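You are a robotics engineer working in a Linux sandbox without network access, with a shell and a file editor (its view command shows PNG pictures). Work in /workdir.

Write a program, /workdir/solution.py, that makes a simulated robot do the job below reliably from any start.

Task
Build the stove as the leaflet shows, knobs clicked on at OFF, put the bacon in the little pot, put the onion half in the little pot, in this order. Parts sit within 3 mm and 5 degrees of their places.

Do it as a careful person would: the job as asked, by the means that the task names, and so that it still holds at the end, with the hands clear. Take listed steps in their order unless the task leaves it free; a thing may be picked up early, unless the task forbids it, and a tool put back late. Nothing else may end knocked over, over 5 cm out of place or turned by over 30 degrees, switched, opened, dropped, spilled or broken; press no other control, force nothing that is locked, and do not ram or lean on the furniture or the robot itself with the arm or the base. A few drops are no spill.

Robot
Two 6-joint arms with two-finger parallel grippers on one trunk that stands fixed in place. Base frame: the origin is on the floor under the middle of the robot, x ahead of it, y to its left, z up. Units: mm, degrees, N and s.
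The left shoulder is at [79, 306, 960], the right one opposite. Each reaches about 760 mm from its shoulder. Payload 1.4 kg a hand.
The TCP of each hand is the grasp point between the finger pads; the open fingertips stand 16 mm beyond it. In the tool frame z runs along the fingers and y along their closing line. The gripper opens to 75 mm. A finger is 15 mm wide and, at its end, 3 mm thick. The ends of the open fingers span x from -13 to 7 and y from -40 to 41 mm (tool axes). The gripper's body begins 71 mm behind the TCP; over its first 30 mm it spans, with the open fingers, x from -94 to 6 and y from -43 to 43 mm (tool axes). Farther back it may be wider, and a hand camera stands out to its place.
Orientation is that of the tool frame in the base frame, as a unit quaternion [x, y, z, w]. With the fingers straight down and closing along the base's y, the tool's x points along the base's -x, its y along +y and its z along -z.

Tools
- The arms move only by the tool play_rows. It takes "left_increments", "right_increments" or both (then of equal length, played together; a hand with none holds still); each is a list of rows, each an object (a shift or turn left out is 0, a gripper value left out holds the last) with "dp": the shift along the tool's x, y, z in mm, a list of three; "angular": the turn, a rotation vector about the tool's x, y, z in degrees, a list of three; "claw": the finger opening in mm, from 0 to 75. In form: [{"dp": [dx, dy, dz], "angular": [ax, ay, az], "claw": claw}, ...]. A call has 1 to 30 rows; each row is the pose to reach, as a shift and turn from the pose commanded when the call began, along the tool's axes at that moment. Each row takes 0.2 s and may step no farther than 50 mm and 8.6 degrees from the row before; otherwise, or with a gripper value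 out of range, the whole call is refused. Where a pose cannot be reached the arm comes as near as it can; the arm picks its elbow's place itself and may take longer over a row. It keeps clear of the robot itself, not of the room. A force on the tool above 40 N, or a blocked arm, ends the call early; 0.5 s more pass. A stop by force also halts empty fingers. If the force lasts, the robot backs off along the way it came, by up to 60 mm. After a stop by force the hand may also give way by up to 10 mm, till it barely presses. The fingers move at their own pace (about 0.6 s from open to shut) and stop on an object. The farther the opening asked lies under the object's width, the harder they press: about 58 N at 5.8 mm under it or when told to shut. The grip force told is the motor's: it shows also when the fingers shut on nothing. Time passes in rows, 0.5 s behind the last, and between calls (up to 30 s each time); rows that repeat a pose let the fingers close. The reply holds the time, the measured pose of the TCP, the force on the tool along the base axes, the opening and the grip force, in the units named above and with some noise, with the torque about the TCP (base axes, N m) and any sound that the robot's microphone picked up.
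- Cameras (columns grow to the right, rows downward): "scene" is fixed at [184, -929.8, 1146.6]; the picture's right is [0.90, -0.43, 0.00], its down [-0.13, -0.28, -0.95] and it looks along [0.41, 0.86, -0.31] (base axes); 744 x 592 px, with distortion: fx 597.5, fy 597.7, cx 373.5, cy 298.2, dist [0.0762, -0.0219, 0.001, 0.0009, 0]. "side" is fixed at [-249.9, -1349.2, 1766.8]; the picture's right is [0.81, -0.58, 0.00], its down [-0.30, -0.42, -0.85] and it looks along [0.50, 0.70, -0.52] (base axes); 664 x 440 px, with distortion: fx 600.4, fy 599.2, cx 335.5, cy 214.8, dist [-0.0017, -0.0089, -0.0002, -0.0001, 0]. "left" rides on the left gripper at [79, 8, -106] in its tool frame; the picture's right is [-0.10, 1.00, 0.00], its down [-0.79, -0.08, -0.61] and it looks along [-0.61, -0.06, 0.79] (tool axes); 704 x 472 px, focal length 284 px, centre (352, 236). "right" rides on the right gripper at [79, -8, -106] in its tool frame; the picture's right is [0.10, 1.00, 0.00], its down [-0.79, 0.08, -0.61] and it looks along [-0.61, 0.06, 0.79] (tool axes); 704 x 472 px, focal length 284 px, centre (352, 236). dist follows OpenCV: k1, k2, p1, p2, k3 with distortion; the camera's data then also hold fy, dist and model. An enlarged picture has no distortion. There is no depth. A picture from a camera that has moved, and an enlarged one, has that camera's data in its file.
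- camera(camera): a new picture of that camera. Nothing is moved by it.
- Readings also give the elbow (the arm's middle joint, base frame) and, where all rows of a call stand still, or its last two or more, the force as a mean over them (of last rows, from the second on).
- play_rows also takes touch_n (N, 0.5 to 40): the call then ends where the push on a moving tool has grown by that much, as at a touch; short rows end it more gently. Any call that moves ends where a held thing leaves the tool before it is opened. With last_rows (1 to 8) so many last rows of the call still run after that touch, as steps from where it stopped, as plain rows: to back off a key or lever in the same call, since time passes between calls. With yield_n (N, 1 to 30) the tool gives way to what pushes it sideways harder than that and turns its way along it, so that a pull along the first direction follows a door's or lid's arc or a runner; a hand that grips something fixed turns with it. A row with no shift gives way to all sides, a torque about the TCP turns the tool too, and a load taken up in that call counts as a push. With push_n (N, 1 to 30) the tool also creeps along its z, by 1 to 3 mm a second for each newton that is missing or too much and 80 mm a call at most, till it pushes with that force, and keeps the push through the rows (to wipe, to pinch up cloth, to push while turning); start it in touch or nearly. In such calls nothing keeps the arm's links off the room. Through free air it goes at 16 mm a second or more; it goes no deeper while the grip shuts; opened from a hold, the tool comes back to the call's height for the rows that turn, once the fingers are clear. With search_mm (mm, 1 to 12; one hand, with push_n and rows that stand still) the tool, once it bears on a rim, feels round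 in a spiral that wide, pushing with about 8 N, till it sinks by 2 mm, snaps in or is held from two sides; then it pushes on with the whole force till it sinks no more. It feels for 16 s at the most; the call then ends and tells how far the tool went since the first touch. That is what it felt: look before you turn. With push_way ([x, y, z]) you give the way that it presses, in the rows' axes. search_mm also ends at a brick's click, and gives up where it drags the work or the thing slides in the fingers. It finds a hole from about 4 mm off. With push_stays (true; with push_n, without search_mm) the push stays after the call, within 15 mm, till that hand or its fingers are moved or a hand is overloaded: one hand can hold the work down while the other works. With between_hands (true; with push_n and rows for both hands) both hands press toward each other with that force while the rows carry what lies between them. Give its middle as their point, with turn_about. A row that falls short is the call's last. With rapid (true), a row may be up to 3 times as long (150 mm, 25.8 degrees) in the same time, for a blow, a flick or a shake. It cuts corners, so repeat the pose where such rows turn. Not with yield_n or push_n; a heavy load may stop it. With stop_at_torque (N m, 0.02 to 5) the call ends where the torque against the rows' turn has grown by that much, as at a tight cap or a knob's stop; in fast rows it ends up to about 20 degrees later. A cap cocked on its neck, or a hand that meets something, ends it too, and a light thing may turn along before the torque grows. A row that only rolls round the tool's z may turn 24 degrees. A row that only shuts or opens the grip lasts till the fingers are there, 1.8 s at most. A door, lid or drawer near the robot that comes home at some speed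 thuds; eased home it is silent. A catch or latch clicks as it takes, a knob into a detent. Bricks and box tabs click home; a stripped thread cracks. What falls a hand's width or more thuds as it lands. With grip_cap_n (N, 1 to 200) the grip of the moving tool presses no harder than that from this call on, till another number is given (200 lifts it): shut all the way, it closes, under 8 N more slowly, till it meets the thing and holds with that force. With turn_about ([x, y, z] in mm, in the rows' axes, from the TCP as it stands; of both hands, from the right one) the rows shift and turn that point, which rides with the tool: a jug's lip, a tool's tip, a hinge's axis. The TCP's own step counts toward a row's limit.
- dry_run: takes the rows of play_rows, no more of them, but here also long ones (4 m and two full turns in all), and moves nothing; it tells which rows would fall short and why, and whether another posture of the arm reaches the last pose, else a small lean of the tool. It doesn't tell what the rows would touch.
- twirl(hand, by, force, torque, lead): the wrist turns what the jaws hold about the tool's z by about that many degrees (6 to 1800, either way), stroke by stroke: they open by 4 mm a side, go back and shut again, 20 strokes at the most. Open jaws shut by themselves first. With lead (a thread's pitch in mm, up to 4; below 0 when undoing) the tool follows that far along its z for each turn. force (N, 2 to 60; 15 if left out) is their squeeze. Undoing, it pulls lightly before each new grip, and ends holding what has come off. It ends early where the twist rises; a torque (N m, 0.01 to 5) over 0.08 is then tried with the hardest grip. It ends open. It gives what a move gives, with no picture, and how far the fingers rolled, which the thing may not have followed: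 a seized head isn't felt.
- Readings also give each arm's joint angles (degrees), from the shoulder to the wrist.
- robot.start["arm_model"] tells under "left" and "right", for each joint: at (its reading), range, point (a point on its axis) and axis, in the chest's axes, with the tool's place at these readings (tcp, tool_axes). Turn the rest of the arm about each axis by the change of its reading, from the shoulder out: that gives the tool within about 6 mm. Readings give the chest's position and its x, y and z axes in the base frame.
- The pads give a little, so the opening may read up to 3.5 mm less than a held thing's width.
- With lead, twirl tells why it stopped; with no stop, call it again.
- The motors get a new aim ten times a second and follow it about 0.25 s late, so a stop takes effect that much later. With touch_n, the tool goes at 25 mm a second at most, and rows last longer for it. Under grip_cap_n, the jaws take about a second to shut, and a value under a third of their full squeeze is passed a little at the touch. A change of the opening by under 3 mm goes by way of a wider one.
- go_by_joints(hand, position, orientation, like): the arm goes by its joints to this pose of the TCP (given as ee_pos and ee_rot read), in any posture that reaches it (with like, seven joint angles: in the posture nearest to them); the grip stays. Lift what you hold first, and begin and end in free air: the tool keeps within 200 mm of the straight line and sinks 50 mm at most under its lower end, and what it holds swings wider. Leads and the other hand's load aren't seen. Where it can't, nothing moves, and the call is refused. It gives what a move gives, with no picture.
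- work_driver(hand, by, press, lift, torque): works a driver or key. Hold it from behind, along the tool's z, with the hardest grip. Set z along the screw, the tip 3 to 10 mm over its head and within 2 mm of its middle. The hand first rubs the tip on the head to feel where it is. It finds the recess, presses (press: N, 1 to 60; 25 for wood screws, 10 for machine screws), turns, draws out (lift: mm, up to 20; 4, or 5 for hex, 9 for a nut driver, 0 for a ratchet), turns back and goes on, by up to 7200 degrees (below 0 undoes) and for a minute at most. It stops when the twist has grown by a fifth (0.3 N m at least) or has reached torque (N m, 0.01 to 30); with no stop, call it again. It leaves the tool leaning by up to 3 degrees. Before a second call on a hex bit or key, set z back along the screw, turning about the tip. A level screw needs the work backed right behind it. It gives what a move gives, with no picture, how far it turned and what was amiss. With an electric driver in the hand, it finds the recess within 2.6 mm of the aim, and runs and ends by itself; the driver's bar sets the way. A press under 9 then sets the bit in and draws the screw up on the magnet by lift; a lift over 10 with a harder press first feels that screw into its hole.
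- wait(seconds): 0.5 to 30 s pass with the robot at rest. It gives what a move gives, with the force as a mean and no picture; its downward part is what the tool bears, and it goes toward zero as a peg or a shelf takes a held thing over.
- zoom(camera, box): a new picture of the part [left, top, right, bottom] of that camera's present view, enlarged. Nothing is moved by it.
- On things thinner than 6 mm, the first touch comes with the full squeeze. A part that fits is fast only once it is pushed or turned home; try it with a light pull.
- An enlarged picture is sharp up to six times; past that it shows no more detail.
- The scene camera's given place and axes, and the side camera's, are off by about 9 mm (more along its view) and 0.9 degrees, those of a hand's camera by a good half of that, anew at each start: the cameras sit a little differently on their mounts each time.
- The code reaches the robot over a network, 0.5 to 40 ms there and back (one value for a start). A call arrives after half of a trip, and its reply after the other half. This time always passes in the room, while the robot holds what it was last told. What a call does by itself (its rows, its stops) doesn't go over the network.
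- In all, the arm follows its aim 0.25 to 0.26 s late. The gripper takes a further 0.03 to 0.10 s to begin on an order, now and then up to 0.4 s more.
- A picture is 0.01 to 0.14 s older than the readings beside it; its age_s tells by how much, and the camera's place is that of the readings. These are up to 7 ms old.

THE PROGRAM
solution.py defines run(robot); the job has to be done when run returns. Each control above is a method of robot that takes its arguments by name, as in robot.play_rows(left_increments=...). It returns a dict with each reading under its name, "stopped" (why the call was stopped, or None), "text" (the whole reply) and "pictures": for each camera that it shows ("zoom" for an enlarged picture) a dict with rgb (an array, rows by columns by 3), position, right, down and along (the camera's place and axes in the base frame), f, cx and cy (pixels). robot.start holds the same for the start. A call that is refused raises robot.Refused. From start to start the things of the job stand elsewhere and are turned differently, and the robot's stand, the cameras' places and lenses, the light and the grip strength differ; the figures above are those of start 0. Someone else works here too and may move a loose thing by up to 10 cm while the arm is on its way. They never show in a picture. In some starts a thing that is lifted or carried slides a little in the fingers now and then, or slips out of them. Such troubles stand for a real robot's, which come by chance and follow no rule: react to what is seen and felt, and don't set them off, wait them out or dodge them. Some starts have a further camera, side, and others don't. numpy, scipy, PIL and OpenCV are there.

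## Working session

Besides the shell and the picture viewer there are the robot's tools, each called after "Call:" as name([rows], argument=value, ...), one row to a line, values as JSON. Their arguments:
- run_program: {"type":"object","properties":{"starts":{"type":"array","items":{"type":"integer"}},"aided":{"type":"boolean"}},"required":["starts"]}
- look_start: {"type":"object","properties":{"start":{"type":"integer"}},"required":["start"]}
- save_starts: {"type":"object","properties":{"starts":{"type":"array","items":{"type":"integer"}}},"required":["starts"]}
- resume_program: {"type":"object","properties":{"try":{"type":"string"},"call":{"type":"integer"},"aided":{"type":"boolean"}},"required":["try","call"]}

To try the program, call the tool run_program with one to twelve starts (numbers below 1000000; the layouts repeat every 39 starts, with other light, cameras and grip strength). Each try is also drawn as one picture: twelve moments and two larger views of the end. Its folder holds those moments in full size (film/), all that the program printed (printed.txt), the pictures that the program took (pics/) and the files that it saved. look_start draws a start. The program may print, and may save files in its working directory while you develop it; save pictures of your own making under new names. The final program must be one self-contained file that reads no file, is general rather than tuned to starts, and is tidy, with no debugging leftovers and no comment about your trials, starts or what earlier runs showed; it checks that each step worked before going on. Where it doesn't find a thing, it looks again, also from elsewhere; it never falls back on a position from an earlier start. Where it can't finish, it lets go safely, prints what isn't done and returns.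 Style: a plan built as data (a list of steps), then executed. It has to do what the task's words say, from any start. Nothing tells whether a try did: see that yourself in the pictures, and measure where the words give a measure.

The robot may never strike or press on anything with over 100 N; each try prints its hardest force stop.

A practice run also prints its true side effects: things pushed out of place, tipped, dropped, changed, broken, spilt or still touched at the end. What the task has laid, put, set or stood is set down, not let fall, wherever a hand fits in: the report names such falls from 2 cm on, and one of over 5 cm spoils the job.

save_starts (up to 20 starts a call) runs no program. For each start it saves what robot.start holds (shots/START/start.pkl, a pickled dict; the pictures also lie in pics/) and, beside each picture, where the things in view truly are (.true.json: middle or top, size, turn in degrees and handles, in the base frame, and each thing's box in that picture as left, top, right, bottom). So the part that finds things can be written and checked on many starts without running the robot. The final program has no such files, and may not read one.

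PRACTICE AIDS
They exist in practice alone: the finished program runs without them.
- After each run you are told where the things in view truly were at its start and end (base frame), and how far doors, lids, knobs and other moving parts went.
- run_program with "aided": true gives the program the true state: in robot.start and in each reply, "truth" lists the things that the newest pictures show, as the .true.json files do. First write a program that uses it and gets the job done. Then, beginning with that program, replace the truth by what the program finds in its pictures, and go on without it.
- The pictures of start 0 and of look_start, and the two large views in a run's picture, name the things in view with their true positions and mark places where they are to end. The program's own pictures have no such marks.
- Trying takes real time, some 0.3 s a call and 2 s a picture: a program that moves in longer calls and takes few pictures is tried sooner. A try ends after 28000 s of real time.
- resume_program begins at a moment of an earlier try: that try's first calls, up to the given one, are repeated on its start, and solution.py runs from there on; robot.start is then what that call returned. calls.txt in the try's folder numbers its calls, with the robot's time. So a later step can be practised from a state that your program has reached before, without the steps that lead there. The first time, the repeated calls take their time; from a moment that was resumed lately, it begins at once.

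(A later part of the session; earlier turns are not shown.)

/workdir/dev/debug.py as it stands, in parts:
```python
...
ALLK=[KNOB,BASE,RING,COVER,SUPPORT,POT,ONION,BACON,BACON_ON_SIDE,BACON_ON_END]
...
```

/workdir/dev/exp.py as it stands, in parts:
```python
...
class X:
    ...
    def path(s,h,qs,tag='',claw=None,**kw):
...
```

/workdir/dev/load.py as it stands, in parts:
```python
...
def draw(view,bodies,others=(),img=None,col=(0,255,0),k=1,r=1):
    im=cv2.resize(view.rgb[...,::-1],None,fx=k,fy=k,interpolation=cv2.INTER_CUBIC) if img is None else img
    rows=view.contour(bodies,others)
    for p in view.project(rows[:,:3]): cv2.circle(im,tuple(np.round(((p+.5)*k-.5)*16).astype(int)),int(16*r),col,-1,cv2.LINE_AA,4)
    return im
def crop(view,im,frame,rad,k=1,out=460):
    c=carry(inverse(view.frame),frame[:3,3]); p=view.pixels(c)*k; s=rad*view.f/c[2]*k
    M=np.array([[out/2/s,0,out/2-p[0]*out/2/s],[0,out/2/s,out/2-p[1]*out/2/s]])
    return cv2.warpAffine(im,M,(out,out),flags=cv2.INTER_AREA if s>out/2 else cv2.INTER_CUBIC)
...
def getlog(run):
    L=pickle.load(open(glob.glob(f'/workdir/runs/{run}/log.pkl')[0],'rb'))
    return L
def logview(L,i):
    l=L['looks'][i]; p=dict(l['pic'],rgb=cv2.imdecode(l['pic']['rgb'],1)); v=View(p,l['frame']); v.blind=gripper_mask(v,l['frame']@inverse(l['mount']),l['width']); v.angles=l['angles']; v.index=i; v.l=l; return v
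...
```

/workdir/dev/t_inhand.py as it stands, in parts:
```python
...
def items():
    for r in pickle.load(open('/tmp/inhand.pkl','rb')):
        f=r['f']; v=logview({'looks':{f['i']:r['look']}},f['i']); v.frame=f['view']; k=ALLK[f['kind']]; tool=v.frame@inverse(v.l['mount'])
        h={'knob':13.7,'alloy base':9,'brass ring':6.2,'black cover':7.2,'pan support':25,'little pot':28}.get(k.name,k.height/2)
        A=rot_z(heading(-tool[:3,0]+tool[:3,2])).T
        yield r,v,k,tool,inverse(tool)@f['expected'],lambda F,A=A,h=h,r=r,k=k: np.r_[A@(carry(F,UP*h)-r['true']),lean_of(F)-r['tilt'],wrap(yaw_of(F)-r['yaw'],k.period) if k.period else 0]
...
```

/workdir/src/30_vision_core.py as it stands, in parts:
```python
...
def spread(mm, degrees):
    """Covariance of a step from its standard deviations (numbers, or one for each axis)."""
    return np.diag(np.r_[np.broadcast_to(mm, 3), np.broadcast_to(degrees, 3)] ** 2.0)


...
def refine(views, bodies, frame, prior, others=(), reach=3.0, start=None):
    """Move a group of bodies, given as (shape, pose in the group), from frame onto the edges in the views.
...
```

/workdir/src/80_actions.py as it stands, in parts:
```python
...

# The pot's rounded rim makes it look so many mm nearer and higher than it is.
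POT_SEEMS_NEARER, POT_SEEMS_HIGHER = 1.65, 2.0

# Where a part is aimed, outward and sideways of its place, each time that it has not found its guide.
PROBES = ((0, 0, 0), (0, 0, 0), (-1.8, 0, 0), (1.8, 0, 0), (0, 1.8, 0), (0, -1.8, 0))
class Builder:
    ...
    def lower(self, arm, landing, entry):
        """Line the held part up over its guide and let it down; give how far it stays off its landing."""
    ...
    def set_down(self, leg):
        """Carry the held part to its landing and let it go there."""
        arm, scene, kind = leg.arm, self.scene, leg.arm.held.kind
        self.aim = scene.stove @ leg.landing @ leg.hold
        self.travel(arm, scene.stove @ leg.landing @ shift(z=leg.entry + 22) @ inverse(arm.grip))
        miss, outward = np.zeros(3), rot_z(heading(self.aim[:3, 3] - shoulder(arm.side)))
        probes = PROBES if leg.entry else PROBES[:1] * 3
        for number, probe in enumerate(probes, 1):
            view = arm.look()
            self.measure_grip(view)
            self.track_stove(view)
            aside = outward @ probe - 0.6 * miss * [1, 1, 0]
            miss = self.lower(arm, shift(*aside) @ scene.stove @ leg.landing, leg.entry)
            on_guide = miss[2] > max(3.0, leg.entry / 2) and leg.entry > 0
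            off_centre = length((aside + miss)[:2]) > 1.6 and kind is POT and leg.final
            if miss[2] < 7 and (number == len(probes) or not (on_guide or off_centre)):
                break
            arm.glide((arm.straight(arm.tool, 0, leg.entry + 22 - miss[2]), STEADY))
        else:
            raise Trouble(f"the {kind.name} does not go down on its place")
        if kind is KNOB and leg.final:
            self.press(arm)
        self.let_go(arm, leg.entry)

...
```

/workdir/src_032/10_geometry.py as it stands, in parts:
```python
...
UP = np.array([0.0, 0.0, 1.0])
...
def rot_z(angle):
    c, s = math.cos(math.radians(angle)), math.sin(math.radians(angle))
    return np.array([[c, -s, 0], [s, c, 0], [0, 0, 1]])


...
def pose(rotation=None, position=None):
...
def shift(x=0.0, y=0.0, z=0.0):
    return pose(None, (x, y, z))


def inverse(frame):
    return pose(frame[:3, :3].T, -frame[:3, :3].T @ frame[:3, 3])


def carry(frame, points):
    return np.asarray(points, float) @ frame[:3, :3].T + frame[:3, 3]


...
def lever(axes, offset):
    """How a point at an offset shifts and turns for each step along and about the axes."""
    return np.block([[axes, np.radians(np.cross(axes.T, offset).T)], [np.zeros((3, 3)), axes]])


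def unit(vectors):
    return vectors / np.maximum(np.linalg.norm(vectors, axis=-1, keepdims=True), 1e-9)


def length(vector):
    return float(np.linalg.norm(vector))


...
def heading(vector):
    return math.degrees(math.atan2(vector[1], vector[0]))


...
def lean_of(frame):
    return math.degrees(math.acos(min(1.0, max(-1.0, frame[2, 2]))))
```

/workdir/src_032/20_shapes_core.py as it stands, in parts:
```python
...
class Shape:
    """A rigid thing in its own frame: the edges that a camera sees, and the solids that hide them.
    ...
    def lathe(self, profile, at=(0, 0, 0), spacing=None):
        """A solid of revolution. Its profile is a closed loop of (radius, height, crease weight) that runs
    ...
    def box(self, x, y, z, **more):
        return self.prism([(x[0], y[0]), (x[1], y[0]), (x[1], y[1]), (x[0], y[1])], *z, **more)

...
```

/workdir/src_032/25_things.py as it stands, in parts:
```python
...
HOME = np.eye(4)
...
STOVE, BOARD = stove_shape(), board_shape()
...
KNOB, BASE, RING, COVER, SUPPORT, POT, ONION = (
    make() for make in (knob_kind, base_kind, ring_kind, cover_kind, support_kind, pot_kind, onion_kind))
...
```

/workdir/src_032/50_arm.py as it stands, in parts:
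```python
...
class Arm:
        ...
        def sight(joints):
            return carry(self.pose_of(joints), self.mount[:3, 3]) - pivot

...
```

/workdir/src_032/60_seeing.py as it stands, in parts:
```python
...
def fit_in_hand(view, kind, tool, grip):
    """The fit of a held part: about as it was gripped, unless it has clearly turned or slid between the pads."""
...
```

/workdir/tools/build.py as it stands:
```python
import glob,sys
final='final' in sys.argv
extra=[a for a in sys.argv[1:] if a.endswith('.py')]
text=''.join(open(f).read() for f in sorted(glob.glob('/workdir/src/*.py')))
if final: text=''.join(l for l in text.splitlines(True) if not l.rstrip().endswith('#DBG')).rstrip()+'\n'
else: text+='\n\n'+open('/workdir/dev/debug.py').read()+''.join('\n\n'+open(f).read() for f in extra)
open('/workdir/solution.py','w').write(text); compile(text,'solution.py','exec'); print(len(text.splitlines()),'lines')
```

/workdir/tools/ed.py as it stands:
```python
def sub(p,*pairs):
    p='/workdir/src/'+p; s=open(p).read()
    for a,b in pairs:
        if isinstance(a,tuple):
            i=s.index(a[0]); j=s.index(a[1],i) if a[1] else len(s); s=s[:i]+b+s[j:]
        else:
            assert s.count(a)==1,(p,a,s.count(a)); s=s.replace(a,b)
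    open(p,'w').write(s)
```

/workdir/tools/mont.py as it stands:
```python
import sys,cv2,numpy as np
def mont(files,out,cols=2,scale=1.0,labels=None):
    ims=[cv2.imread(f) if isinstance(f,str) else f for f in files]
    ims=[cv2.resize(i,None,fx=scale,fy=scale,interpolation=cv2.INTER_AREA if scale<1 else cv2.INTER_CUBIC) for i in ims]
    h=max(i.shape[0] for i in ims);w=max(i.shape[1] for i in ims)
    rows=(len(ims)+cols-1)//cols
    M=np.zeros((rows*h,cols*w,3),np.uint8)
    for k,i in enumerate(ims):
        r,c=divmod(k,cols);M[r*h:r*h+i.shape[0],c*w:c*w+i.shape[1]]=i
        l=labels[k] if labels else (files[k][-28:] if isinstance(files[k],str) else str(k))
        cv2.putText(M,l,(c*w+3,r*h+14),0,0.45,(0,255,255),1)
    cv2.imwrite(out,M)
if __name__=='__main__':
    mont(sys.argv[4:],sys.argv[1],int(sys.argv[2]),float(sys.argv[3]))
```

```bash
cd /workdir; export OMP_NUM_THREADS=1 OPENBLAS_NUM_THREADS=1; cat > dev/t_potbias3.py <<'E'
exec(open('/workdir/dev/load.py').read())
import os
rows,keep=pickle.load(open('/tmp/potbias.pkl','rb'))
if not os.path.exists('/tmp/potviews.pkl'):
    D=[]; cache={}
    for (run,i,k),r in zip(keep,rows):
        if run not in cache: cache={run:getlog(run)}
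        L=cache[run]; f=[f for f in L['fits'] if f['what']=='in hand' and f['i']==i][0]
        D.append((run,i,r,L['looks'][i],f))
    pickle.dump(D,open('/tmp/potviews.pkl','wb'))
D=pickle.load(open('/tmp/potviews.pkl','rb'))
S=[]
for run,i,r,l,f in sorted(D,key=lambda d:d[2][0]):
    v=logview({'looks':{i:l}},i); tool=l['tool']
    b=unit((f['frame'][:3,3]-tool[:3,3])*[1,1,0]); b=unit(tool[:3,1]*[1,1,0])*np.sign(tool[:3,1]@b); a=unit(np.cross(tool[:3,1],UP)); a*=np.sign(a@(tool[:3,2]-tool[:3,0]))
    S.append((run,v,tool,inverse(tool)@f['expected'],f['frame'],np.array([a,b,UP]),r))
def trial(name,fn,show=False):
    E=[]
    for run,v,tool,grip,old,A,r in S:
        fr=fn(v,tool,grip); d=A@(fr-old)[:3,3]; E.append([r[0],*(r[1:3]-d[:2]),*(A@fr[:3,2]*57.3)[:2]])
    E=np.array(E); g=[(E[:,0]<25),(E[:,0]>=25)&(E[:,0]<38),(E[:,0]>=38)&(E[:,0]<48),E[:,0]>=48]
    print('%-22s'%name,'mean',E[:,1:].mean(0),'std',E[:,1:3].std(0),'rms %.2f'%np.sqrt((E[:,1:3]**2).sum(1).mean()),'by tilt',np.array([E[k,1].mean() for k in g]),np.array([E[k,1].std() for k in g]),flush=True)
    return E
def rf(v,tool,grip,mm,deg,shape=None,reach=2.5,about=None,side=0.7):
    rates=np.kron(np.eye(2),tool[:3,:3])@lever(np.eye(3),grip[:3,3]); prior=rates@spread((mm,side,mm),(2.5,deg,2.5))@rates.T
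    return refine([v],[(shape or POT.shape,HOME)],tool@grip,prior,reach=reach)
if __name__=='__main__':
    trial('as taken',lambda v,t,g:t@g)
    trial('now',lambda v,t,g:fit_in_hand(v,POT,t,g).frame)
    for mm,deg in ((0.6,2),(0.6,0.2),(0.3,0.2),(2,0.2),(0.1,0.1)):
        trial(f'{mm} {deg}',lambda v,t,g:rf(v,t,g,mm,deg).frame)
E
python dev/t_potbias3.py
```

```text
Traceback (most recent call last):
  File "/workdir/dev/t_potbias3.py", line 13, in <module>
    for run,i,r,l,f in sorted(D,key=lambda d:d[2][0]):
                       ~~~~~~^^^^^^^^^^^^^^^^^^^^^^^^
  File "/workdir/dev/t_potbias3.py", line 13, in <lambda>
    for run,i,r,l,f in sorted(D,key=lambda d:d[2][0]):
                                             ~~~~^^^
IndexError: invalid index to scalar variable.
```

```bash
cd /workdir; export OMP_NUM_THREADS=1 OPENBLAS_NUM_THREADS=1; sed -i 's#/tmp/potviews.pkl#/tmp/potviews3.pkl#g' dev/t_potbias3.py; python dev/t_potbias3.py
```

```text
as taken               mean [ 1.62 -2.94  0.68  0.25] std [1.17 1.35] rms 3.80 by tilt [0.6  2.21 1.5  1.68] [0.94 0.95 0.97 1.19]
now                    mean [ 0.97 -0.18  0.88  3.07] std [1.38 1.02] rms 1.98 by tilt [ 0.72  1.79  0.63 -1.4 ] [0.78 0.99 1.17 1.16]
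0.6 2                  mean [ 1.19 -0.44  0.92  2.84] std [1.3  1.74] rms 2.51 by tilt [ 0.72  1.95  1.14 -0.97] [0.78 1.12 0.81 0.76]
0.6 0.2                mean [ 1.2  -0.5   0.85  2.81] std [1.71 1.72] rms 2.75 by tilt [ 0.58  1.89  1.6  -1.11] [0.84 1.05 2.52 0.89]
0.3 0.2                mean [ 1.22 -0.44  0.86  2.88] std [1.56 1.58] rms 2.57 by tilt [ 0.54  1.97  1.61 -1.2 ] [0.8  1.06 1.85 0.89]
2 0.2                  mean [ 1.13 -0.47  0.82  2.74] std [1.61 1.76] rms 2.68 by tilt [ 0.6   1.81  1.39 -1.11] [0.85 0.97 2.33 0.9 ]
0.1 0.1                mean [ 1.02 -0.53  0.79  2.94] std [1.74 1.6 ] rms 2.63 by tilt [ 0.39  1.73  1.65 -1.89] [0.79 1.15 2.09 1.08]
```

```bash
cd /workdir; export OMP_NUM_THREADS=1 OPENBLAS_NUM_THREADS=1; cat > dev/t_potbias4.py <<'E'
__name__='x'
exec(open('/workdir/dev/t_potbias3.py').read())
ims=[]
for k in (8,25,19,48):
    run,v,tool,grip,old,A,r=S[k]; print(run,r)
    ims.append(draw(v,[(POT.shape,old)],k=2,r=0.8))
im=np.vstack([np.hstack(ims[:2]),np.hstack(ims[2:])]); cv2.imwrite('/workdir/view/f.png',cv2.resize(im,None,fx=0.7,fy=0.7,interpolation=cv2.INTER_AREA))
E
python dev/t_potbias4.py; cat src/20_shapes_core.py
```

```text
033_start59 [ 15.98   1.48  -0.47   1.84  -0.32   0.98  -0.62   3.23 657.16]
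033_start46 [ 32.47   2.99  -0.41   0.11   0.36   0.48   1.38   2.3  195.68]
033_start48 [  31.75    3.02   -1.12    0.49   -0.28    0.65    1.      2.88 1044.58]
032_start78 [ 52.7   -3.07  -1.25  -3.96  -0.13   0.99   0.41   3.61 973.97]
# ---------------------------------------------------------------- shapes

class Shape:
    """A rigid thing in its own frame: the edges that a camera sees, and the solids that hide them.

    An edge sample is a row of: point, tangent, the normals of its two faces, the radius by which it
    is rounded, and its weight as a crease (an outline has the weight 1).
    """

    def __init__(self, spacing):
        self.spacing = spacing
        self.edges = np.zeros((0, 14))
        self.cones = []
        self.solids = []

    def add_edges(self, *columns):
        count = len(columns[0])
        parts = [np.broadcast_to(c, (count, 3)) for c in columns[:4]]
        parts += [np.full((count, 1), float(c)) for c in columns[4:]]
        self.edges = np.vstack([self.edges, np.hstack(parts)])

    def line(self, a, b, normal, other, radius=0.0, crease=1.0, spacing=None):
        a, b = np.asarray(a, float), np.asarray(b, float)
        count = max(1, round(length(b - a) / (spacing or self.spacing)))
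        points = a + (np.arange(count)[:, None] + 0.5) / count * (b - a)
        self.add_edges(points, unit(b - a), normal, other, radius, crease)

    def lathe(self, profile, at=(0, 0, 0), spacing=None):
        """A solid of revolution. Its profile is a closed loop of (radius, height, crease weight) that runs
        outward along the underside, up the outside and inward over the top."""
        at, spacing = np.asarray(at, float), spacing or self.spacing
        loop = np.array(profile, float)
        along = np.roll(loop[:, :2], -1, 0) - loop[:, :2]
        normals = unit(along[:, ::-1] * [1, -1])
        for i, (radius, height, crease) in enumerate(loop):
            if radius > 0 and crease >= 0:
                count = 4 * max(3, round(radius * math.pi / 2 / spacing))
                angle = (np.arange(count) + 0.5) * 2 * math.pi / count
                out = np.c_[np.cos(angle), np.sin(angle), np.zeros(count)]
                faces = [n[0] * out + n[1] * UP for n in (normals[i - 1], normals[i])]
                self.add_edges(at + radius * out + height * UP, np.cross(UP, out), *faces, 0.0, crease)
            if normals[i, 0] > 0.3 and length(along[i]) > 0.6 * spacing:
                self.cones.append((at, loop[i, :2], along[i], normals[i], round(length(along[i]) / spacing)))
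        low, size = loop[:, 1].min(), np.array([loop[:, 0].max(), np.ptp(loop[:, 1])])
        mask = np.zeros((int(size[1] * 4) + 5, int(size[0] * 4) + 3), np.uint8)
        cv2.fillPoly(mask, [np.round((loop[:, :2] - [0, low - 0.5]) * 4).astype(np.int32)], 1)
        inside = cv2.distanceTransform(mask, cv2.DIST_L2, 3) > 2.2

        def hides(points, eye):
            rays = unit(eye - points)
            middle, reach = at + (low + size[1] / 2) * UP, math.hypot(size[0], size[1] / 2)
            nearest = ((middle - points) * rays).sum(1)
            half = reach ** 2 - ((middle - points) ** 2).sum(1) + nearest ** 2
            hit = np.flatnonzero((half > 0) & (nearest + reach > 0))
            half = np.sqrt(half[hit])
            first, last = np.maximum(nearest[hit] - half, 0.8), np.maximum(nearest[hit] + half, 0.8)
            steps = first[:, None] + (last - first)[:, None] * np.linspace(0, 1, 48) ** 1.3
            probe = points[hit, None] + rays[hit, None] * steps[..., None] - at
            col = np.minimum(np.hypot(probe[..., 0], probe[..., 1]) * 4 + 0.5, mask.shape[1] - 1)
            row = np.clip((probe[..., 2] - low + 0.5) * 4 + 0.5, 0, mask.shape[0] - 1)
            hidden = np.zeros(len(points), bool)
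            hidden[hit] = inside[row.astype(int), col.astype(int)].any(1)
            return hidden

        self.solids.append(hides)
        return self

    def prism(self, outline, low, high, frame=np.eye(4), radius=0.0, crease=1.0, foot=True):
        """A convex outline (counter-clockwise, in the frame's x and y) drawn out from low to high."""
        outline = np.array(outline, float)
        sides = unit((np.roll(outline, -1, 0) - outline)[:, ::-1] * [1, -1])
        before = np.roll(sides, 1, 0)
        core = outline - radius * (sides + before) / (1 + (sides * before).sum(1, keepdims=True))
        rotation = frame[:3, :3]
        normals, axis = np.c_[sides, np.zeros(len(sides))] @ rotation.T, rotation[:, 2]
        bottom, top = (carry(frame, np.c_[core, np.full(len(core), z)]) for z in (low + radius, high - radius))
        for i in range(len(core)):
            self.line(bottom[i], top[i], normals[i - 1], normals[i], radius, crease)
            self.line(top[i - 1], top[i], normals[i - 1], axis, radius, crease)
            if foot:
                self.line(bottom[i - 1], bottom[i], normals[i - 1], -axis, radius, crease)
        planes = np.vstack([normals, axis, -axis])
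        offsets = (planes * np.vstack([top, top[0], bottom[0]])).sum(1) + 0.6 * radius - 0.3
        self.solids.append(convex_solid(planes, offsets))
        return self

    def box(self, x, y, z, **more):
        return self.prism([(x[0], y[0]), (x[1], y[0]), (x[1], y[1]), (x[0], y[1])], *z, **more)

    def hides(self, points, eye):
        hidden = np.zeros(len(points), bool)
        for solid in self.solids:
            hidden |= solid(points, eye)
        return hidden

    def contour(self, eye):
        """Points, tangents and weights of the edges in sight from the eye, and for outlines the way out."""
        e = self.edges
        sight = unit(eye - e[:, :3])
        less, more = np.sort([(e[:, 6:9] * sight).sum(1), (e[:, 9:12] * sight).sum(1)], 0)
        between, across = unit(e[:, 6:9] + e[:, 9:12]), np.cross(e[:, 3:6], sight)
        weights = np.where(less > 0, e[:, 13] * np.minimum(more / 0.55, 1) ** 2, more > 0)
        weights *= np.minimum(1.3 * np.linalg.norm(across, axis=1), 1)
        across = unit(across) * np.sign((across * between).sum(1, keepdims=True))
        outline = less[:, None] <= 0
        points = e[:, :3] + e[:, 12:13] * np.where(outline, across, between)
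        rows = [np.c_[points, e[:, 3:6], across * outline, weights]]
        for at, start, along, normal, count in self.cones:
            x, y, z = eye - at
            cosine = (start[0] - normal[1] * (z - start[1]) / normal[0]) / max(math.hypot(x, y), 1e-6)
            if abs(cosine) < 1:
                steps = start + (np.arange(count)[:, None] + 0.5) / count * along
                for side in (-1, 1):
                    angle = math.atan2(y, x) + side * math.acos(cosine)
                    basis = np.array([[math.cos(angle), math.sin(angle), 0], UP])
                    rest = np.r_[unit(along) @ basis, normal @ basis, 1.0]
                    rows.append(np.c_[at + steps @ basis, np.tile(rest, (count, 1))])
        rows = np.vstack(rows)
        rows = rows[rows[:, 9] > 0]
        return rows[~self.hides(rows[:, :3], eye)]


def convex_solid(planes, offsets):
    """The test whether the solid planes @ p <= offsets lies between points and an eye."""
    def hides(points, eye):
        room = offsets - points @ planes.T
        rate = (eye - points) @ planes.T
        meet = room / np.where(np.abs(rate) < 1e-9, 1e-9, rate)
        enters = np.where(rate < 0, meet, 0.0).max(1).clip(0)
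        leaves = np.where(rate >= 0, meet, 1.0).min(1).clip(None, 1)
        return enters < leaves
    return hides
```

View /workdir/view/f.png

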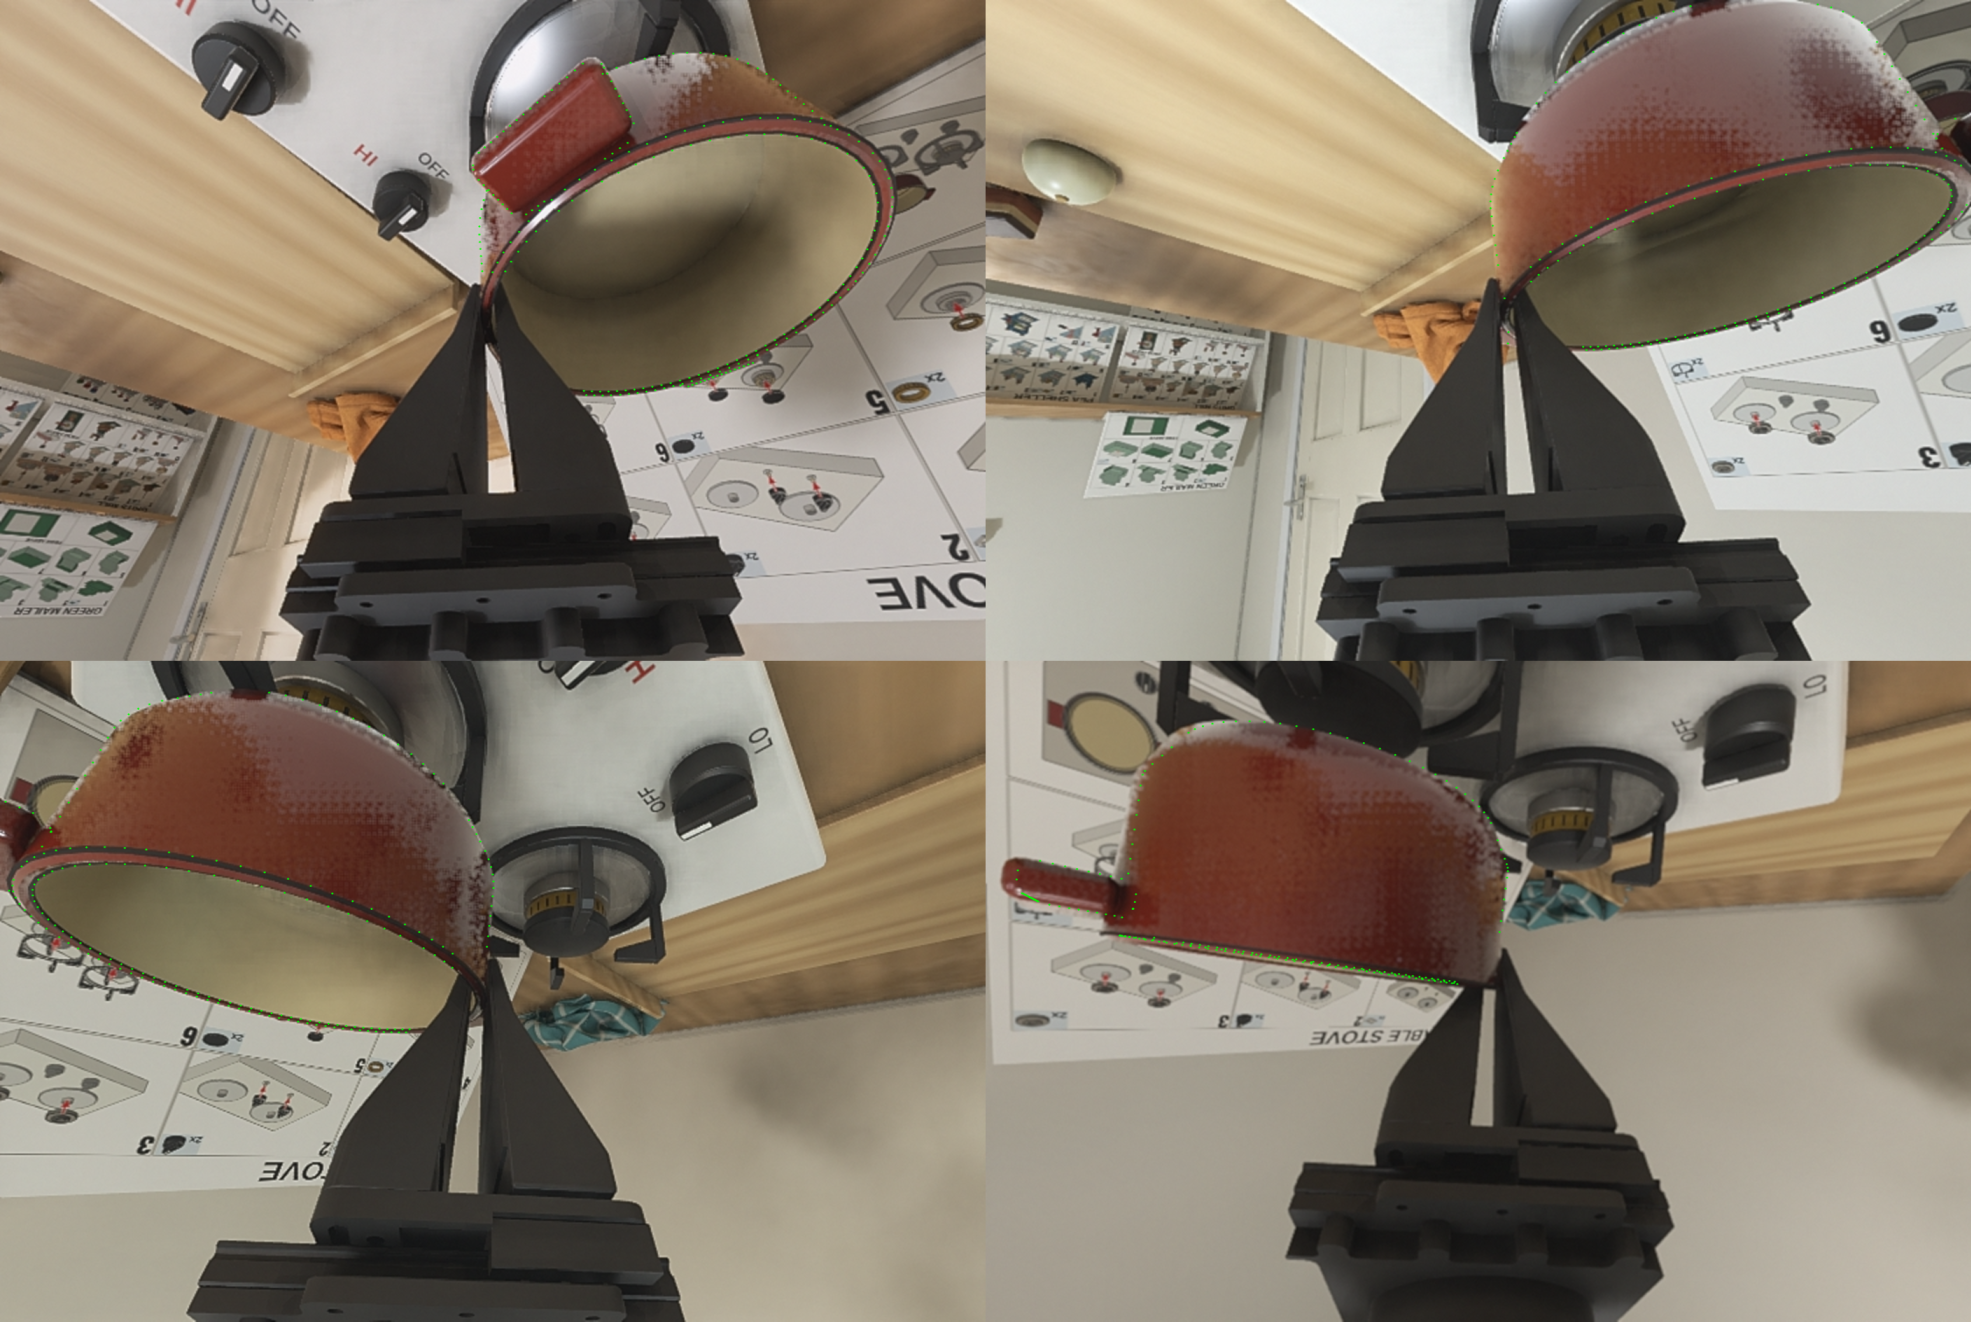

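```bash
cd /workdir; export OMP_NUM_THREADS=1 OPENBLAS_NUM_THREADS=1; cat > dev/t_potbias4.py <<'E'
__name__='x'
exec(open('/workdir/dev/t_potbias3.py').read())
ims=[]
for k,az in ((8,0),(25,0),(48,0),(8,70),(25,60),(48,50),(8,180),(25,170),(46,45)):
    run,v,tool,grip,old,A,r=S[k]
    im=draw(v,[(POT.shape,old)],k=6,r=1.5)
    eye=v.frame[:3,3]-old[:3,3]; s=np.sign(np.cross(A[0],A[1])[2]); p=old[:3,3]+rot_z(heading(eye)-s*az)[:,0]*60+55*old[:3,2]
    ims.append(crop(v,im,shift(*p),11 if az<30 else 20,k=6,out=440))
im=np.vstack([np.hstack(ims[i:i+3]) for i in (0,3,6)]); cv2.imwrite('/workdir/view/f.png',im)
E
python dev/t_potbias4.py
```

```text
(no output)
```

View /workdir/view/f.png

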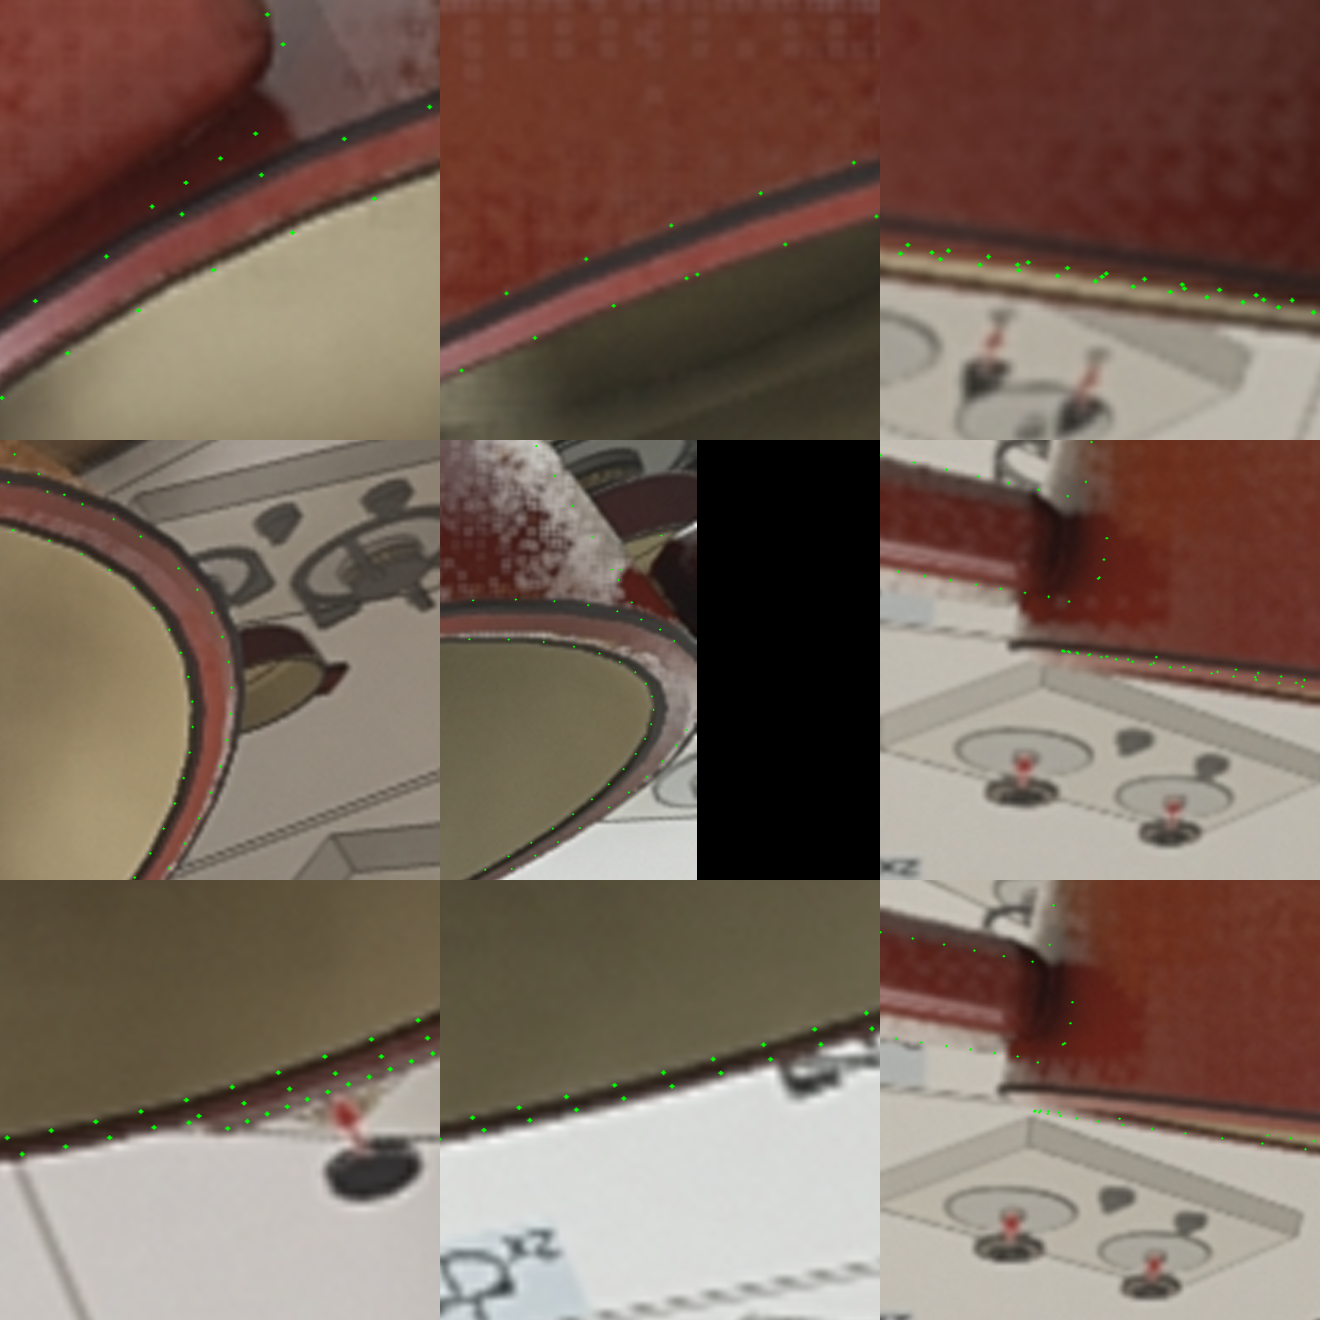

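```bash
cd /workdir; export OMP_NUM_THREADS=1 OPENBLAS_NUM_THREADS=1; python - <<'E'
import json,glob
for f in glob.glob('/workdir/shots/[0-4]/pics/*scene.true.json')[:3]:
    T=json.load(open(f)); T=T['things'] if isinstance(T,dict) else T
    print([ {k:t[k] for k in t if k!='box'} for t in T if t['name']=='little pot'])
E
cat > dev/t_potchecks.py <<'E'
"""collect check and inspect views of the pot with truths"""
exec(open('/workdir/dev/load.py').read())
D=[]
for d in sorted(sum((glob.glob(f'/workdir/runs/{p}') for p in sys.argv[1:]),[])):
    run=d.split('/')[-1]
    try: L=getlog(run)
    except Exception as e: continue
    for f in L['fits']:
        if ALLK[f['kind']] is POT and f['what'] in ('check','inspect') and f['score']>.4:
            l=L['looks'][f['i']]; T=l['truth']
            p=[t for t in T or [] if t['name']=='little pot']; st=[t for t in T or [] if t['name']=='table stove']
            if not p or (f['what']=='check' and not st) or p[0]['tilt']>1: continue
            true=carry(inverse(pose(rot_z(st[0]['yaw']),(*st[0]['centre'][:2],792))),p[0]['centre'])-28*UP if f['what']=='check' else np.array(p[0]['centre'])-28*UP
            D.append((run,f,{k:v for k,v in l.items() if k!='truth'},true))
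pickle.dump(D,open('/tmp/potchecks.pkl','wb')); print(Counter(d[1]['what'] for d in D))
E
python dev/t_potchecks.py '030_*' '032_*' '033_*'
```

```text
[{'name': 'little pot', 'centre': [568.0, -88.0, 777.0], 'size': [156.0, 122.0, 56.0], 'yaw': -90.0, 'tilt': 0, 'foot_top_z': [749.0, 805.0]}, {'name': 'little pot', 'top': [568.0, -88.0, 753.0], 'size': [80.0, 80.0], 'yaw': 90.0}]
[{'name': 'little pot', 'centre': [468.0, -188.0, 777.0], 'size': [156.0, 122.0, 56.0], 'yaw': -90.0, 'tilt': 0, 'foot_top_z': [749.0, 805.0]}, {'name': 'little pot', 'top': [468.0, -188.0, 753.0], 'size': [80.0, 80.0], 'yaw': 90.0}]
[{'name': 'little pot', 'centre': [693.0, -379.0, 776.0], 'size': [156.0, 122.0, 56.0], 'yaw': 139.0, 'tilt': 10, 'foot_top_z': [731.0, 821.0]}, {'name': 'little pot', 'top': [693.0, -375.0, 752.0], 'size': [80.0, 80.0], 'yaw': -41.0}]
Counter({'check': 130, 'inspect': 54})
```

```bash
cd /workdir; export OMP_NUM_THREADS=1 OPENBLAS_NUM_THREADS=1; cat > dev/t_potmodel.py <<'E'
_name=__name__; __name__='x'
exec(open('/workdir/dev/t_potbias3.py').read())
SH=[k.shape for k in ALLK]+[STOVE]
C=[]
for run,f,l,true in pickle.load(open('/tmp/potchecks.pkl','rb')):
    if f['what']!='check': continue
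    v=logview({'looks':{0:l}},0); v.frame=f['view']; C.append((run,v,f,[(SH[i],fr) for i,fr in f['others'] if i<len(SH)],true))
def make(profile,handle=((58.6,77.8),(42.6,50.5))):
    shape=Shape(2).lathe(profile,spacing=4)
    for angle in (0,180): shape.box(handle[0],(-17.5,17.5),handle[1],frame=pose(rot_z(angle)),radius=2,crease=0)
    return shape
OLD=[(0, 0, -1), (53.2, 0, 0), (60, 12.6, 0), (60.2, 53.2, -1), (61.2, 53.7, 0), (61.2, 55.7, 0),(60.2, 56.2, 0), (58.4, 55.2, 1.5), (56.7, 4, -1), (0, 4, -1)]
def checks(shape,step=1,occl=True):
    E=[]
    for run,v,f,others,true in C[::step]:
        stove=others[0][1]; fit=refine([v],[(shape,HOME)],f['frame'],spread(2.5,(3,3,4)),others if occl else (),reach=1.5)
        want=carry(stove,[*true[:2],49.9]); d=fit.frame[:3,3]-want; s=unit((want-v.frame[:3,3])*[1,1,0]); A=np.array([s,np.cross(UP,s),UP])
        rim=carry(fit.frame,55*UP)-want-55*UP; sight=want+55*UP-v.frame[:3,3]
        E.append([*(A@d),*(A@rim),*(A@(rim-sight*rim[2]/sight[2]))[:2],fit.score,fit.count])
    return np.array(E)
def hands(shape,step=1):
    E=[]
    for run,v,tool,grip,old,A,r in S[::step]:
        rates=np.kron(np.eye(2),tool[:3,:3])@lever(np.eye(3),grip[:3,3]); prior=rates@spread((2,.7,2),(2.5,3,2.5))@rates.T
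        fit=refine([v],[(shape,HOME)],tool@grip,prior,reach=2.5,start=old)
        d=A@(carry(fit.frame,28*UP)-carry(old,28*UP)); o=A@(fit.frame-old)[:3,3]
        E.append([r[0],*(r[3:6]-d),*(r[1:3]-o[:2]),fit.score,fit.count])
    return np.array(E)
def report(name,shape):
    E=checks(shape,2,False); print(name); print('  check: origin(along,across,z) rim level-rim score count\n   mean',E.mean(0),'\n   std ',E.std(0))
    H=hands(shape); g=[(H[:,0]<25),(H[:,0]>=25)&(H[:,0]<38),(H[:,0]>=38)&(H[:,0]<48),H[:,0]>=48]
    for k in g: print('  hand',H[k].mean(0),H[k][:,1:6].std(0))
if _name=='__main__':
    t=time.time(); report('old',make(OLD)); print(time.time()-t)
    report('new',make([(0,0,-1),(53.2,0,0),(60,12.6,0),(60.1,54.3,-1),(61.2,54.4,0.5),(61.2,55.1,0),(60.2,55.3,0.5),(59.9,56,0),(58.8,56,0),(58.4,55.2,0),(57.8,55.0,1.5),(56.7,4,-1),(0,4,-1)]))
E
python dev/t_potmodel.py
```

```text
old
  check: origin(along,across,z) rim level-rim score count
   mean [  0.2    0.05   0.07   0.11  -0.21   0.06   0.16  -0.21   0.64 284.11] 
   std  [ 0.84  0.63  0.52  0.98  0.59  0.52  0.97  0.59  0.03 13.78]
  hand [ 10.74   1.04  -0.28  -0.04   0.69  -0.12   0.62 228.84] [1.   0.81 1.22 0.74 0.75]
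  hand [ 31.91   0.53  -0.11   0.13   1.78  -0.03   0.64 208.96] [0.89 0.51 1.01 0.98 0.83]
  hand [ 42.07  -1.49   0.07   1.02   0.46   0.22   0.62 181.78] [1.78 1.01 2.05 1.09 0.9 ]
  hand [ 52.09  -2.43  -0.36   0.04  -1.18  -1.57   0.48 161.97] [0.65 0.39 1.57 1.   1.09]
2.845632314682007
new
  check: origin(along,across,z) rim level-rim score count
   mean [  0.03   0.04   0.91  -0.61  -0.18   0.9    0.41  -0.18   0.57 417.12] 
   std  [ 0.88  0.72  0.61  1.01  0.63  0.61  1.01  0.63  0.03 24.31]
  hand [ 10.74   1.33  -0.48  -0.53   0.8   -0.49   0.57 336.63] [1.04 0.91 1.22 0.93 0.86]
  hand [ 31.91   0.67  -0.35   0.05   1.71  -0.37   0.62 268.25] [1.   0.51 1.09 1.03 0.81]
  hand [ 42.07  -1.22  -0.07   0.79   0.67   0.09   0.67 214.91] [1.79 0.85 1.98 0.93 0.79]
  hand [ 52.09  -2.37  -0.26   0.35  -0.79  -1.42   0.52 142.87] [0.73 0.34 1.02 0.69 0.71]
```

```bash
cd /workdir; export OMP_NUM_THREADS=1 OPENBLAS_NUM_THREADS=1; cat > dev/t_potchk2.py <<'E'
exec(open('/workdir/dev/load.py').read())
R=[]
for run,f,l,true in pickle.load(open('/tmp/potchecks.pkl','rb')):
    if f['what']!='check': continue
    stove=f['others'][0][1]; want=carry(stove,[*true[:2],49.9]); fr=f['frame']; eye=f['view'][:3,3]
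    sight=fr[:3,3]-eye; level=sight*[1,1,0]; s=unit(level); A=np.array([s,np.cross(UP,s),UP])
    sunk=f['expected'][2,3]+2-fr[2,3]; err=level*sunk/-sight[2]-1.65*s
    R.append([*(A@(fr[:3,3]-want)),(A@(fr[:3,3]-err-want))[0],*(A@fr[:3,2]*57.3)[:2],length(level),-sight[2],f['score'],true[0]-82,true[1]-28])
R=np.array(R); print(len(R),'along across z corrected leanA leanB level height score'); print(R.mean(0)); print(R.std(0))
for tgt,cols in ((0,[2]),(0,[4]),(0,[2,4]),(0,[2,4,6,7]),(1,[5])):
    X=np.c_[np.ones(len(R)),R[:,cols]]; w=np.linalg.lstsq(X,R[:,tgt],rcond=None)[0]; print(tgt,cols,w,(R[:,tgt]-X@w).std())
E
python dev/t_potchk2.py
```

```text
130 along across z corrected leanA leanB level height score
[  0.32   0.03   0.01   0.12  -0.14  -0.24 188.32 209.95   0.63   0.14   0.18]
[ 0.88  0.63  0.52  0.74  0.43  0.31 42.44 19.97  0.03  1.47  1.53]
0 [2] [ 0.32 -0.67] 0.8057574004297912
0 [4] [0.35 0.21] 0.8721879933024884
0 [2, 4] [ 0.37 -0.71  0.34] 0.7926953263267658
0 [2, 4, 6, 7] [-5.73 -0.38 -0.95  0.02  0.01] 0.6032233905151717
1 [5] [-0.09 -0.51] 0.6096197090652394
```

```bash
cd /workdir; grep -n -B7 -A3 "TROUBLE the left arm" runs/033_start56/dbg.txt | cut -c1-330; grep -n -B16 "TROUBLE the black cover does" runs/033_start41/dbg.txt | cut -c1-200
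```

```text
144-   check #32 brass ring 0.78 261 [-0.53 -0.42 -0.03  0.24  0.03 -0.  ] lean 0.24 z 811.96
145-      TRUE brass ring [-0.55 -1.56] z 815.00 yaw 0.00 tilt 0
146-STEP put a brass ring on the right base 328.82
147- leg brass ring left 10.93 tilt 50.00 final True [ 65.28  63.33  59.69  34.55  58.5  -48.17] [ 18.36  20.62 132.63 -22.36  81.57  -6.5 ]
148-   inspect #33 brass ring 0.78 203 [-0.39  0.57 -2.03 -0.17  0.9  -0.78] lean 12.29 z 747.98
149- leg brass ring left 8.82 tilt 50.00 final True [ 64.94  64.06  58.84  35.32  57.25 -48.99] [ 18.36  20.62 132.63 -22.36  81.57  -6.5 ]
150-   REPLY None (left hand out of reach, approached as far as the arm can: row 8 (row 8: the arm would meet the robot's body; short by 4.0 mm and 0.0 degrees)) ()
151:TROUBLE the left arm did not get there: out of reach
152-STEP put a brass ring on the right base 339.65
153- leg brass ring left 16.39 tilt 53.00 final True [ 67.37  53.66  82.36   7.59  68.9  -27.93] [ 18.12  20.37 135.47 -27.94  81.05  -6.2 ]
154-   inspect #34 brass ring 0.79 195 [-1.12 -0.76  0.85 -0.03  0.09 -0.54] lean 12.23 z 748.83
155- leg brass ring left 13.87 tilt 50.00 final True [ 67.99  54.97  77.89  13.52  70.3  -28.77] [ 18.35  20.25 132.52 -21.87  81.56  -6.5 ]
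156-   REPLY None (left hand out of reach, approached as far as the arm can: row 6 (row 6: the arm would meet the robot's body; short by 4.0 mm and 0.0 degrees)) ()
157:TROUBLE the left arm did not get there: out of reach
158-STEP put a brass ring on the right base 348.34
159- leg brass ring right 17.73 tilt 19.00 final False [ 28.31  21.27 137.94  28.9   90.71 -30.06] [40.03 53.93 82.28 61.09 79.77 28.42]
160-   inspect #35 brass ring 0.76 288 [ 3.54  1.61 -0.41  0.05  0.09 -0.95] lean 12.24 z 748.42
190-   gripped 54.50 56 59.80 [-1.51  3.23 -0.87  0.21  0.09 -0.28]
191-   kept/slid 0.98 63.00 0.98 63.00 1.00
192-   in hand #42 black cover 0.98 63 [ 1.2  -0.01  0.55  0.11  1.78  0.12] lean 0.91 z 840.47
193-   stove 0.63 789.64 [ 1.52 -0.69 -2.15  0.13  0.22  0.06]
194-   line up [0.   1.57 0.   0.51 0.09 0.  ]
195-   line up [ 0.    1.33  0.    0.12 -0.06  0.  ]
196-   lowered [-1.97 -0.41 -1.36  0.31  0.67 -0.04] (-2.50 0.20 1.50)
197-   stove 0.61 854.01 [0.22 0.02 1.77 0.06 0.29 0.1 ]
198-   check #43 black cover 0.98 88 [ 0.3   2.02  0.72 -0.22 -0.14  0.  ] lean 0.26 z 822.13
199-      TRUE black cover [-0.33  1.77] z 823.00 yaw 0.00 tilt 0
200-   stove 0.60 1139.99 [-0.41  0.34  0.57  0.17 -0.    0.15]
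201-   check #44 black cover 0.84 115 [ 0.07  2.39  0.15  0.78 -0.24 -0.  ] lean 0.82 z 821.45
202-      TRUE black cover [-0.33  1.77] z 823.00 yaw 0.00 tilt 0
203-   stove 0.64 912.43 [ 0.14 -1.25 -0.28  0.02 -0.44  0.06]
204-   check #45 black cover 0.82 115 [ 0.1   2.3   0.41  0.88 -1.38  0.  ] lean 1.64 z 821.55
205-      TRUE black cover [-0.33  1.77] z 823.00 yaw 0.00 tilt 0
206:TROUBLE the black cover does not sit right
```

```bash
cd /workdir/tools; python - <<'E'
from ed import sub
sub('80_actions.py',
('''# The pot's rounded rim makes it look so many mm nearer and higher than it is.
POT_SEEMS_NEARER, POT_SEEMS_HIGHER = 1.65, 2.0
''','''# The pot is measured mostly by its rim, which looks so many mm nearer and higher than it is.
POT_SEEMS_NEARER, POT_SEEMS_HIGHER = 1.65, 2.0

# The wrist springs back as the pot's weight comes off it: tilts of the hand, and how far (mm) the pot ends ahead.
POT_OVERSHOOT = (0, 32, 52), (0.4, 1.8, -1.2)
'''),
('''        probes = PROBES if leg.entry else PROBES[:1] * 3
''','''        ahead = unit((self.aim[:3, 2] - self.aim[:3, 0]) * [1, 1, 0]) * (kind is POT)
        allowance = shift(*-ahead * np.interp(180 - lean_of(self.aim), *POT_OVERSHOOT))
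        probes = PROBES if leg.entry else PROBES[:1] * 3
'''),
('''self.lower(arm, shift(*aside) @ scene.stove @ leg.landing, leg.entry)''','''self.lower(arm, shift(*aside) @ allowance @ scene.stove @ leg.landing, leg.entry)'''),
('''length((aside + miss)[:2]) > 1.6 and kind is POT''','''length((aside + miss)[:2]) > 1.3 and kind is POT'''))
E
cd ..; cat src/10_geometry.py | grep -n -A6 "def pointing\|def lean_of\|def unit"; python tools/build.py
```

```text
26:def pointing(azimuth, tilt):
27-    """Tool axes with the fingers down, leant by tilt towards the azimuth and closing across it."""
28-    return rot_z(azimuth) @ rot_y(180 - tilt)
29-
30-
31-def turn_of(rotation):
32-    """Rotation vector, in degrees, of a rotation matrix."""
--
72:def unit(vectors):
73-    return vectors / np.maximum(np.linalg.norm(vectors, axis=-1, keepdims=True), 1e-9)
74-
75-
76-def length(vector):
77-    return float(np.linalg.norm(vector))
78-
--
92:def lean_of(frame):
93-    return math.degrees(math.acos(min(1.0, max(-1.0, frame[2, 2]))))
94-
95-
2201 lines
```

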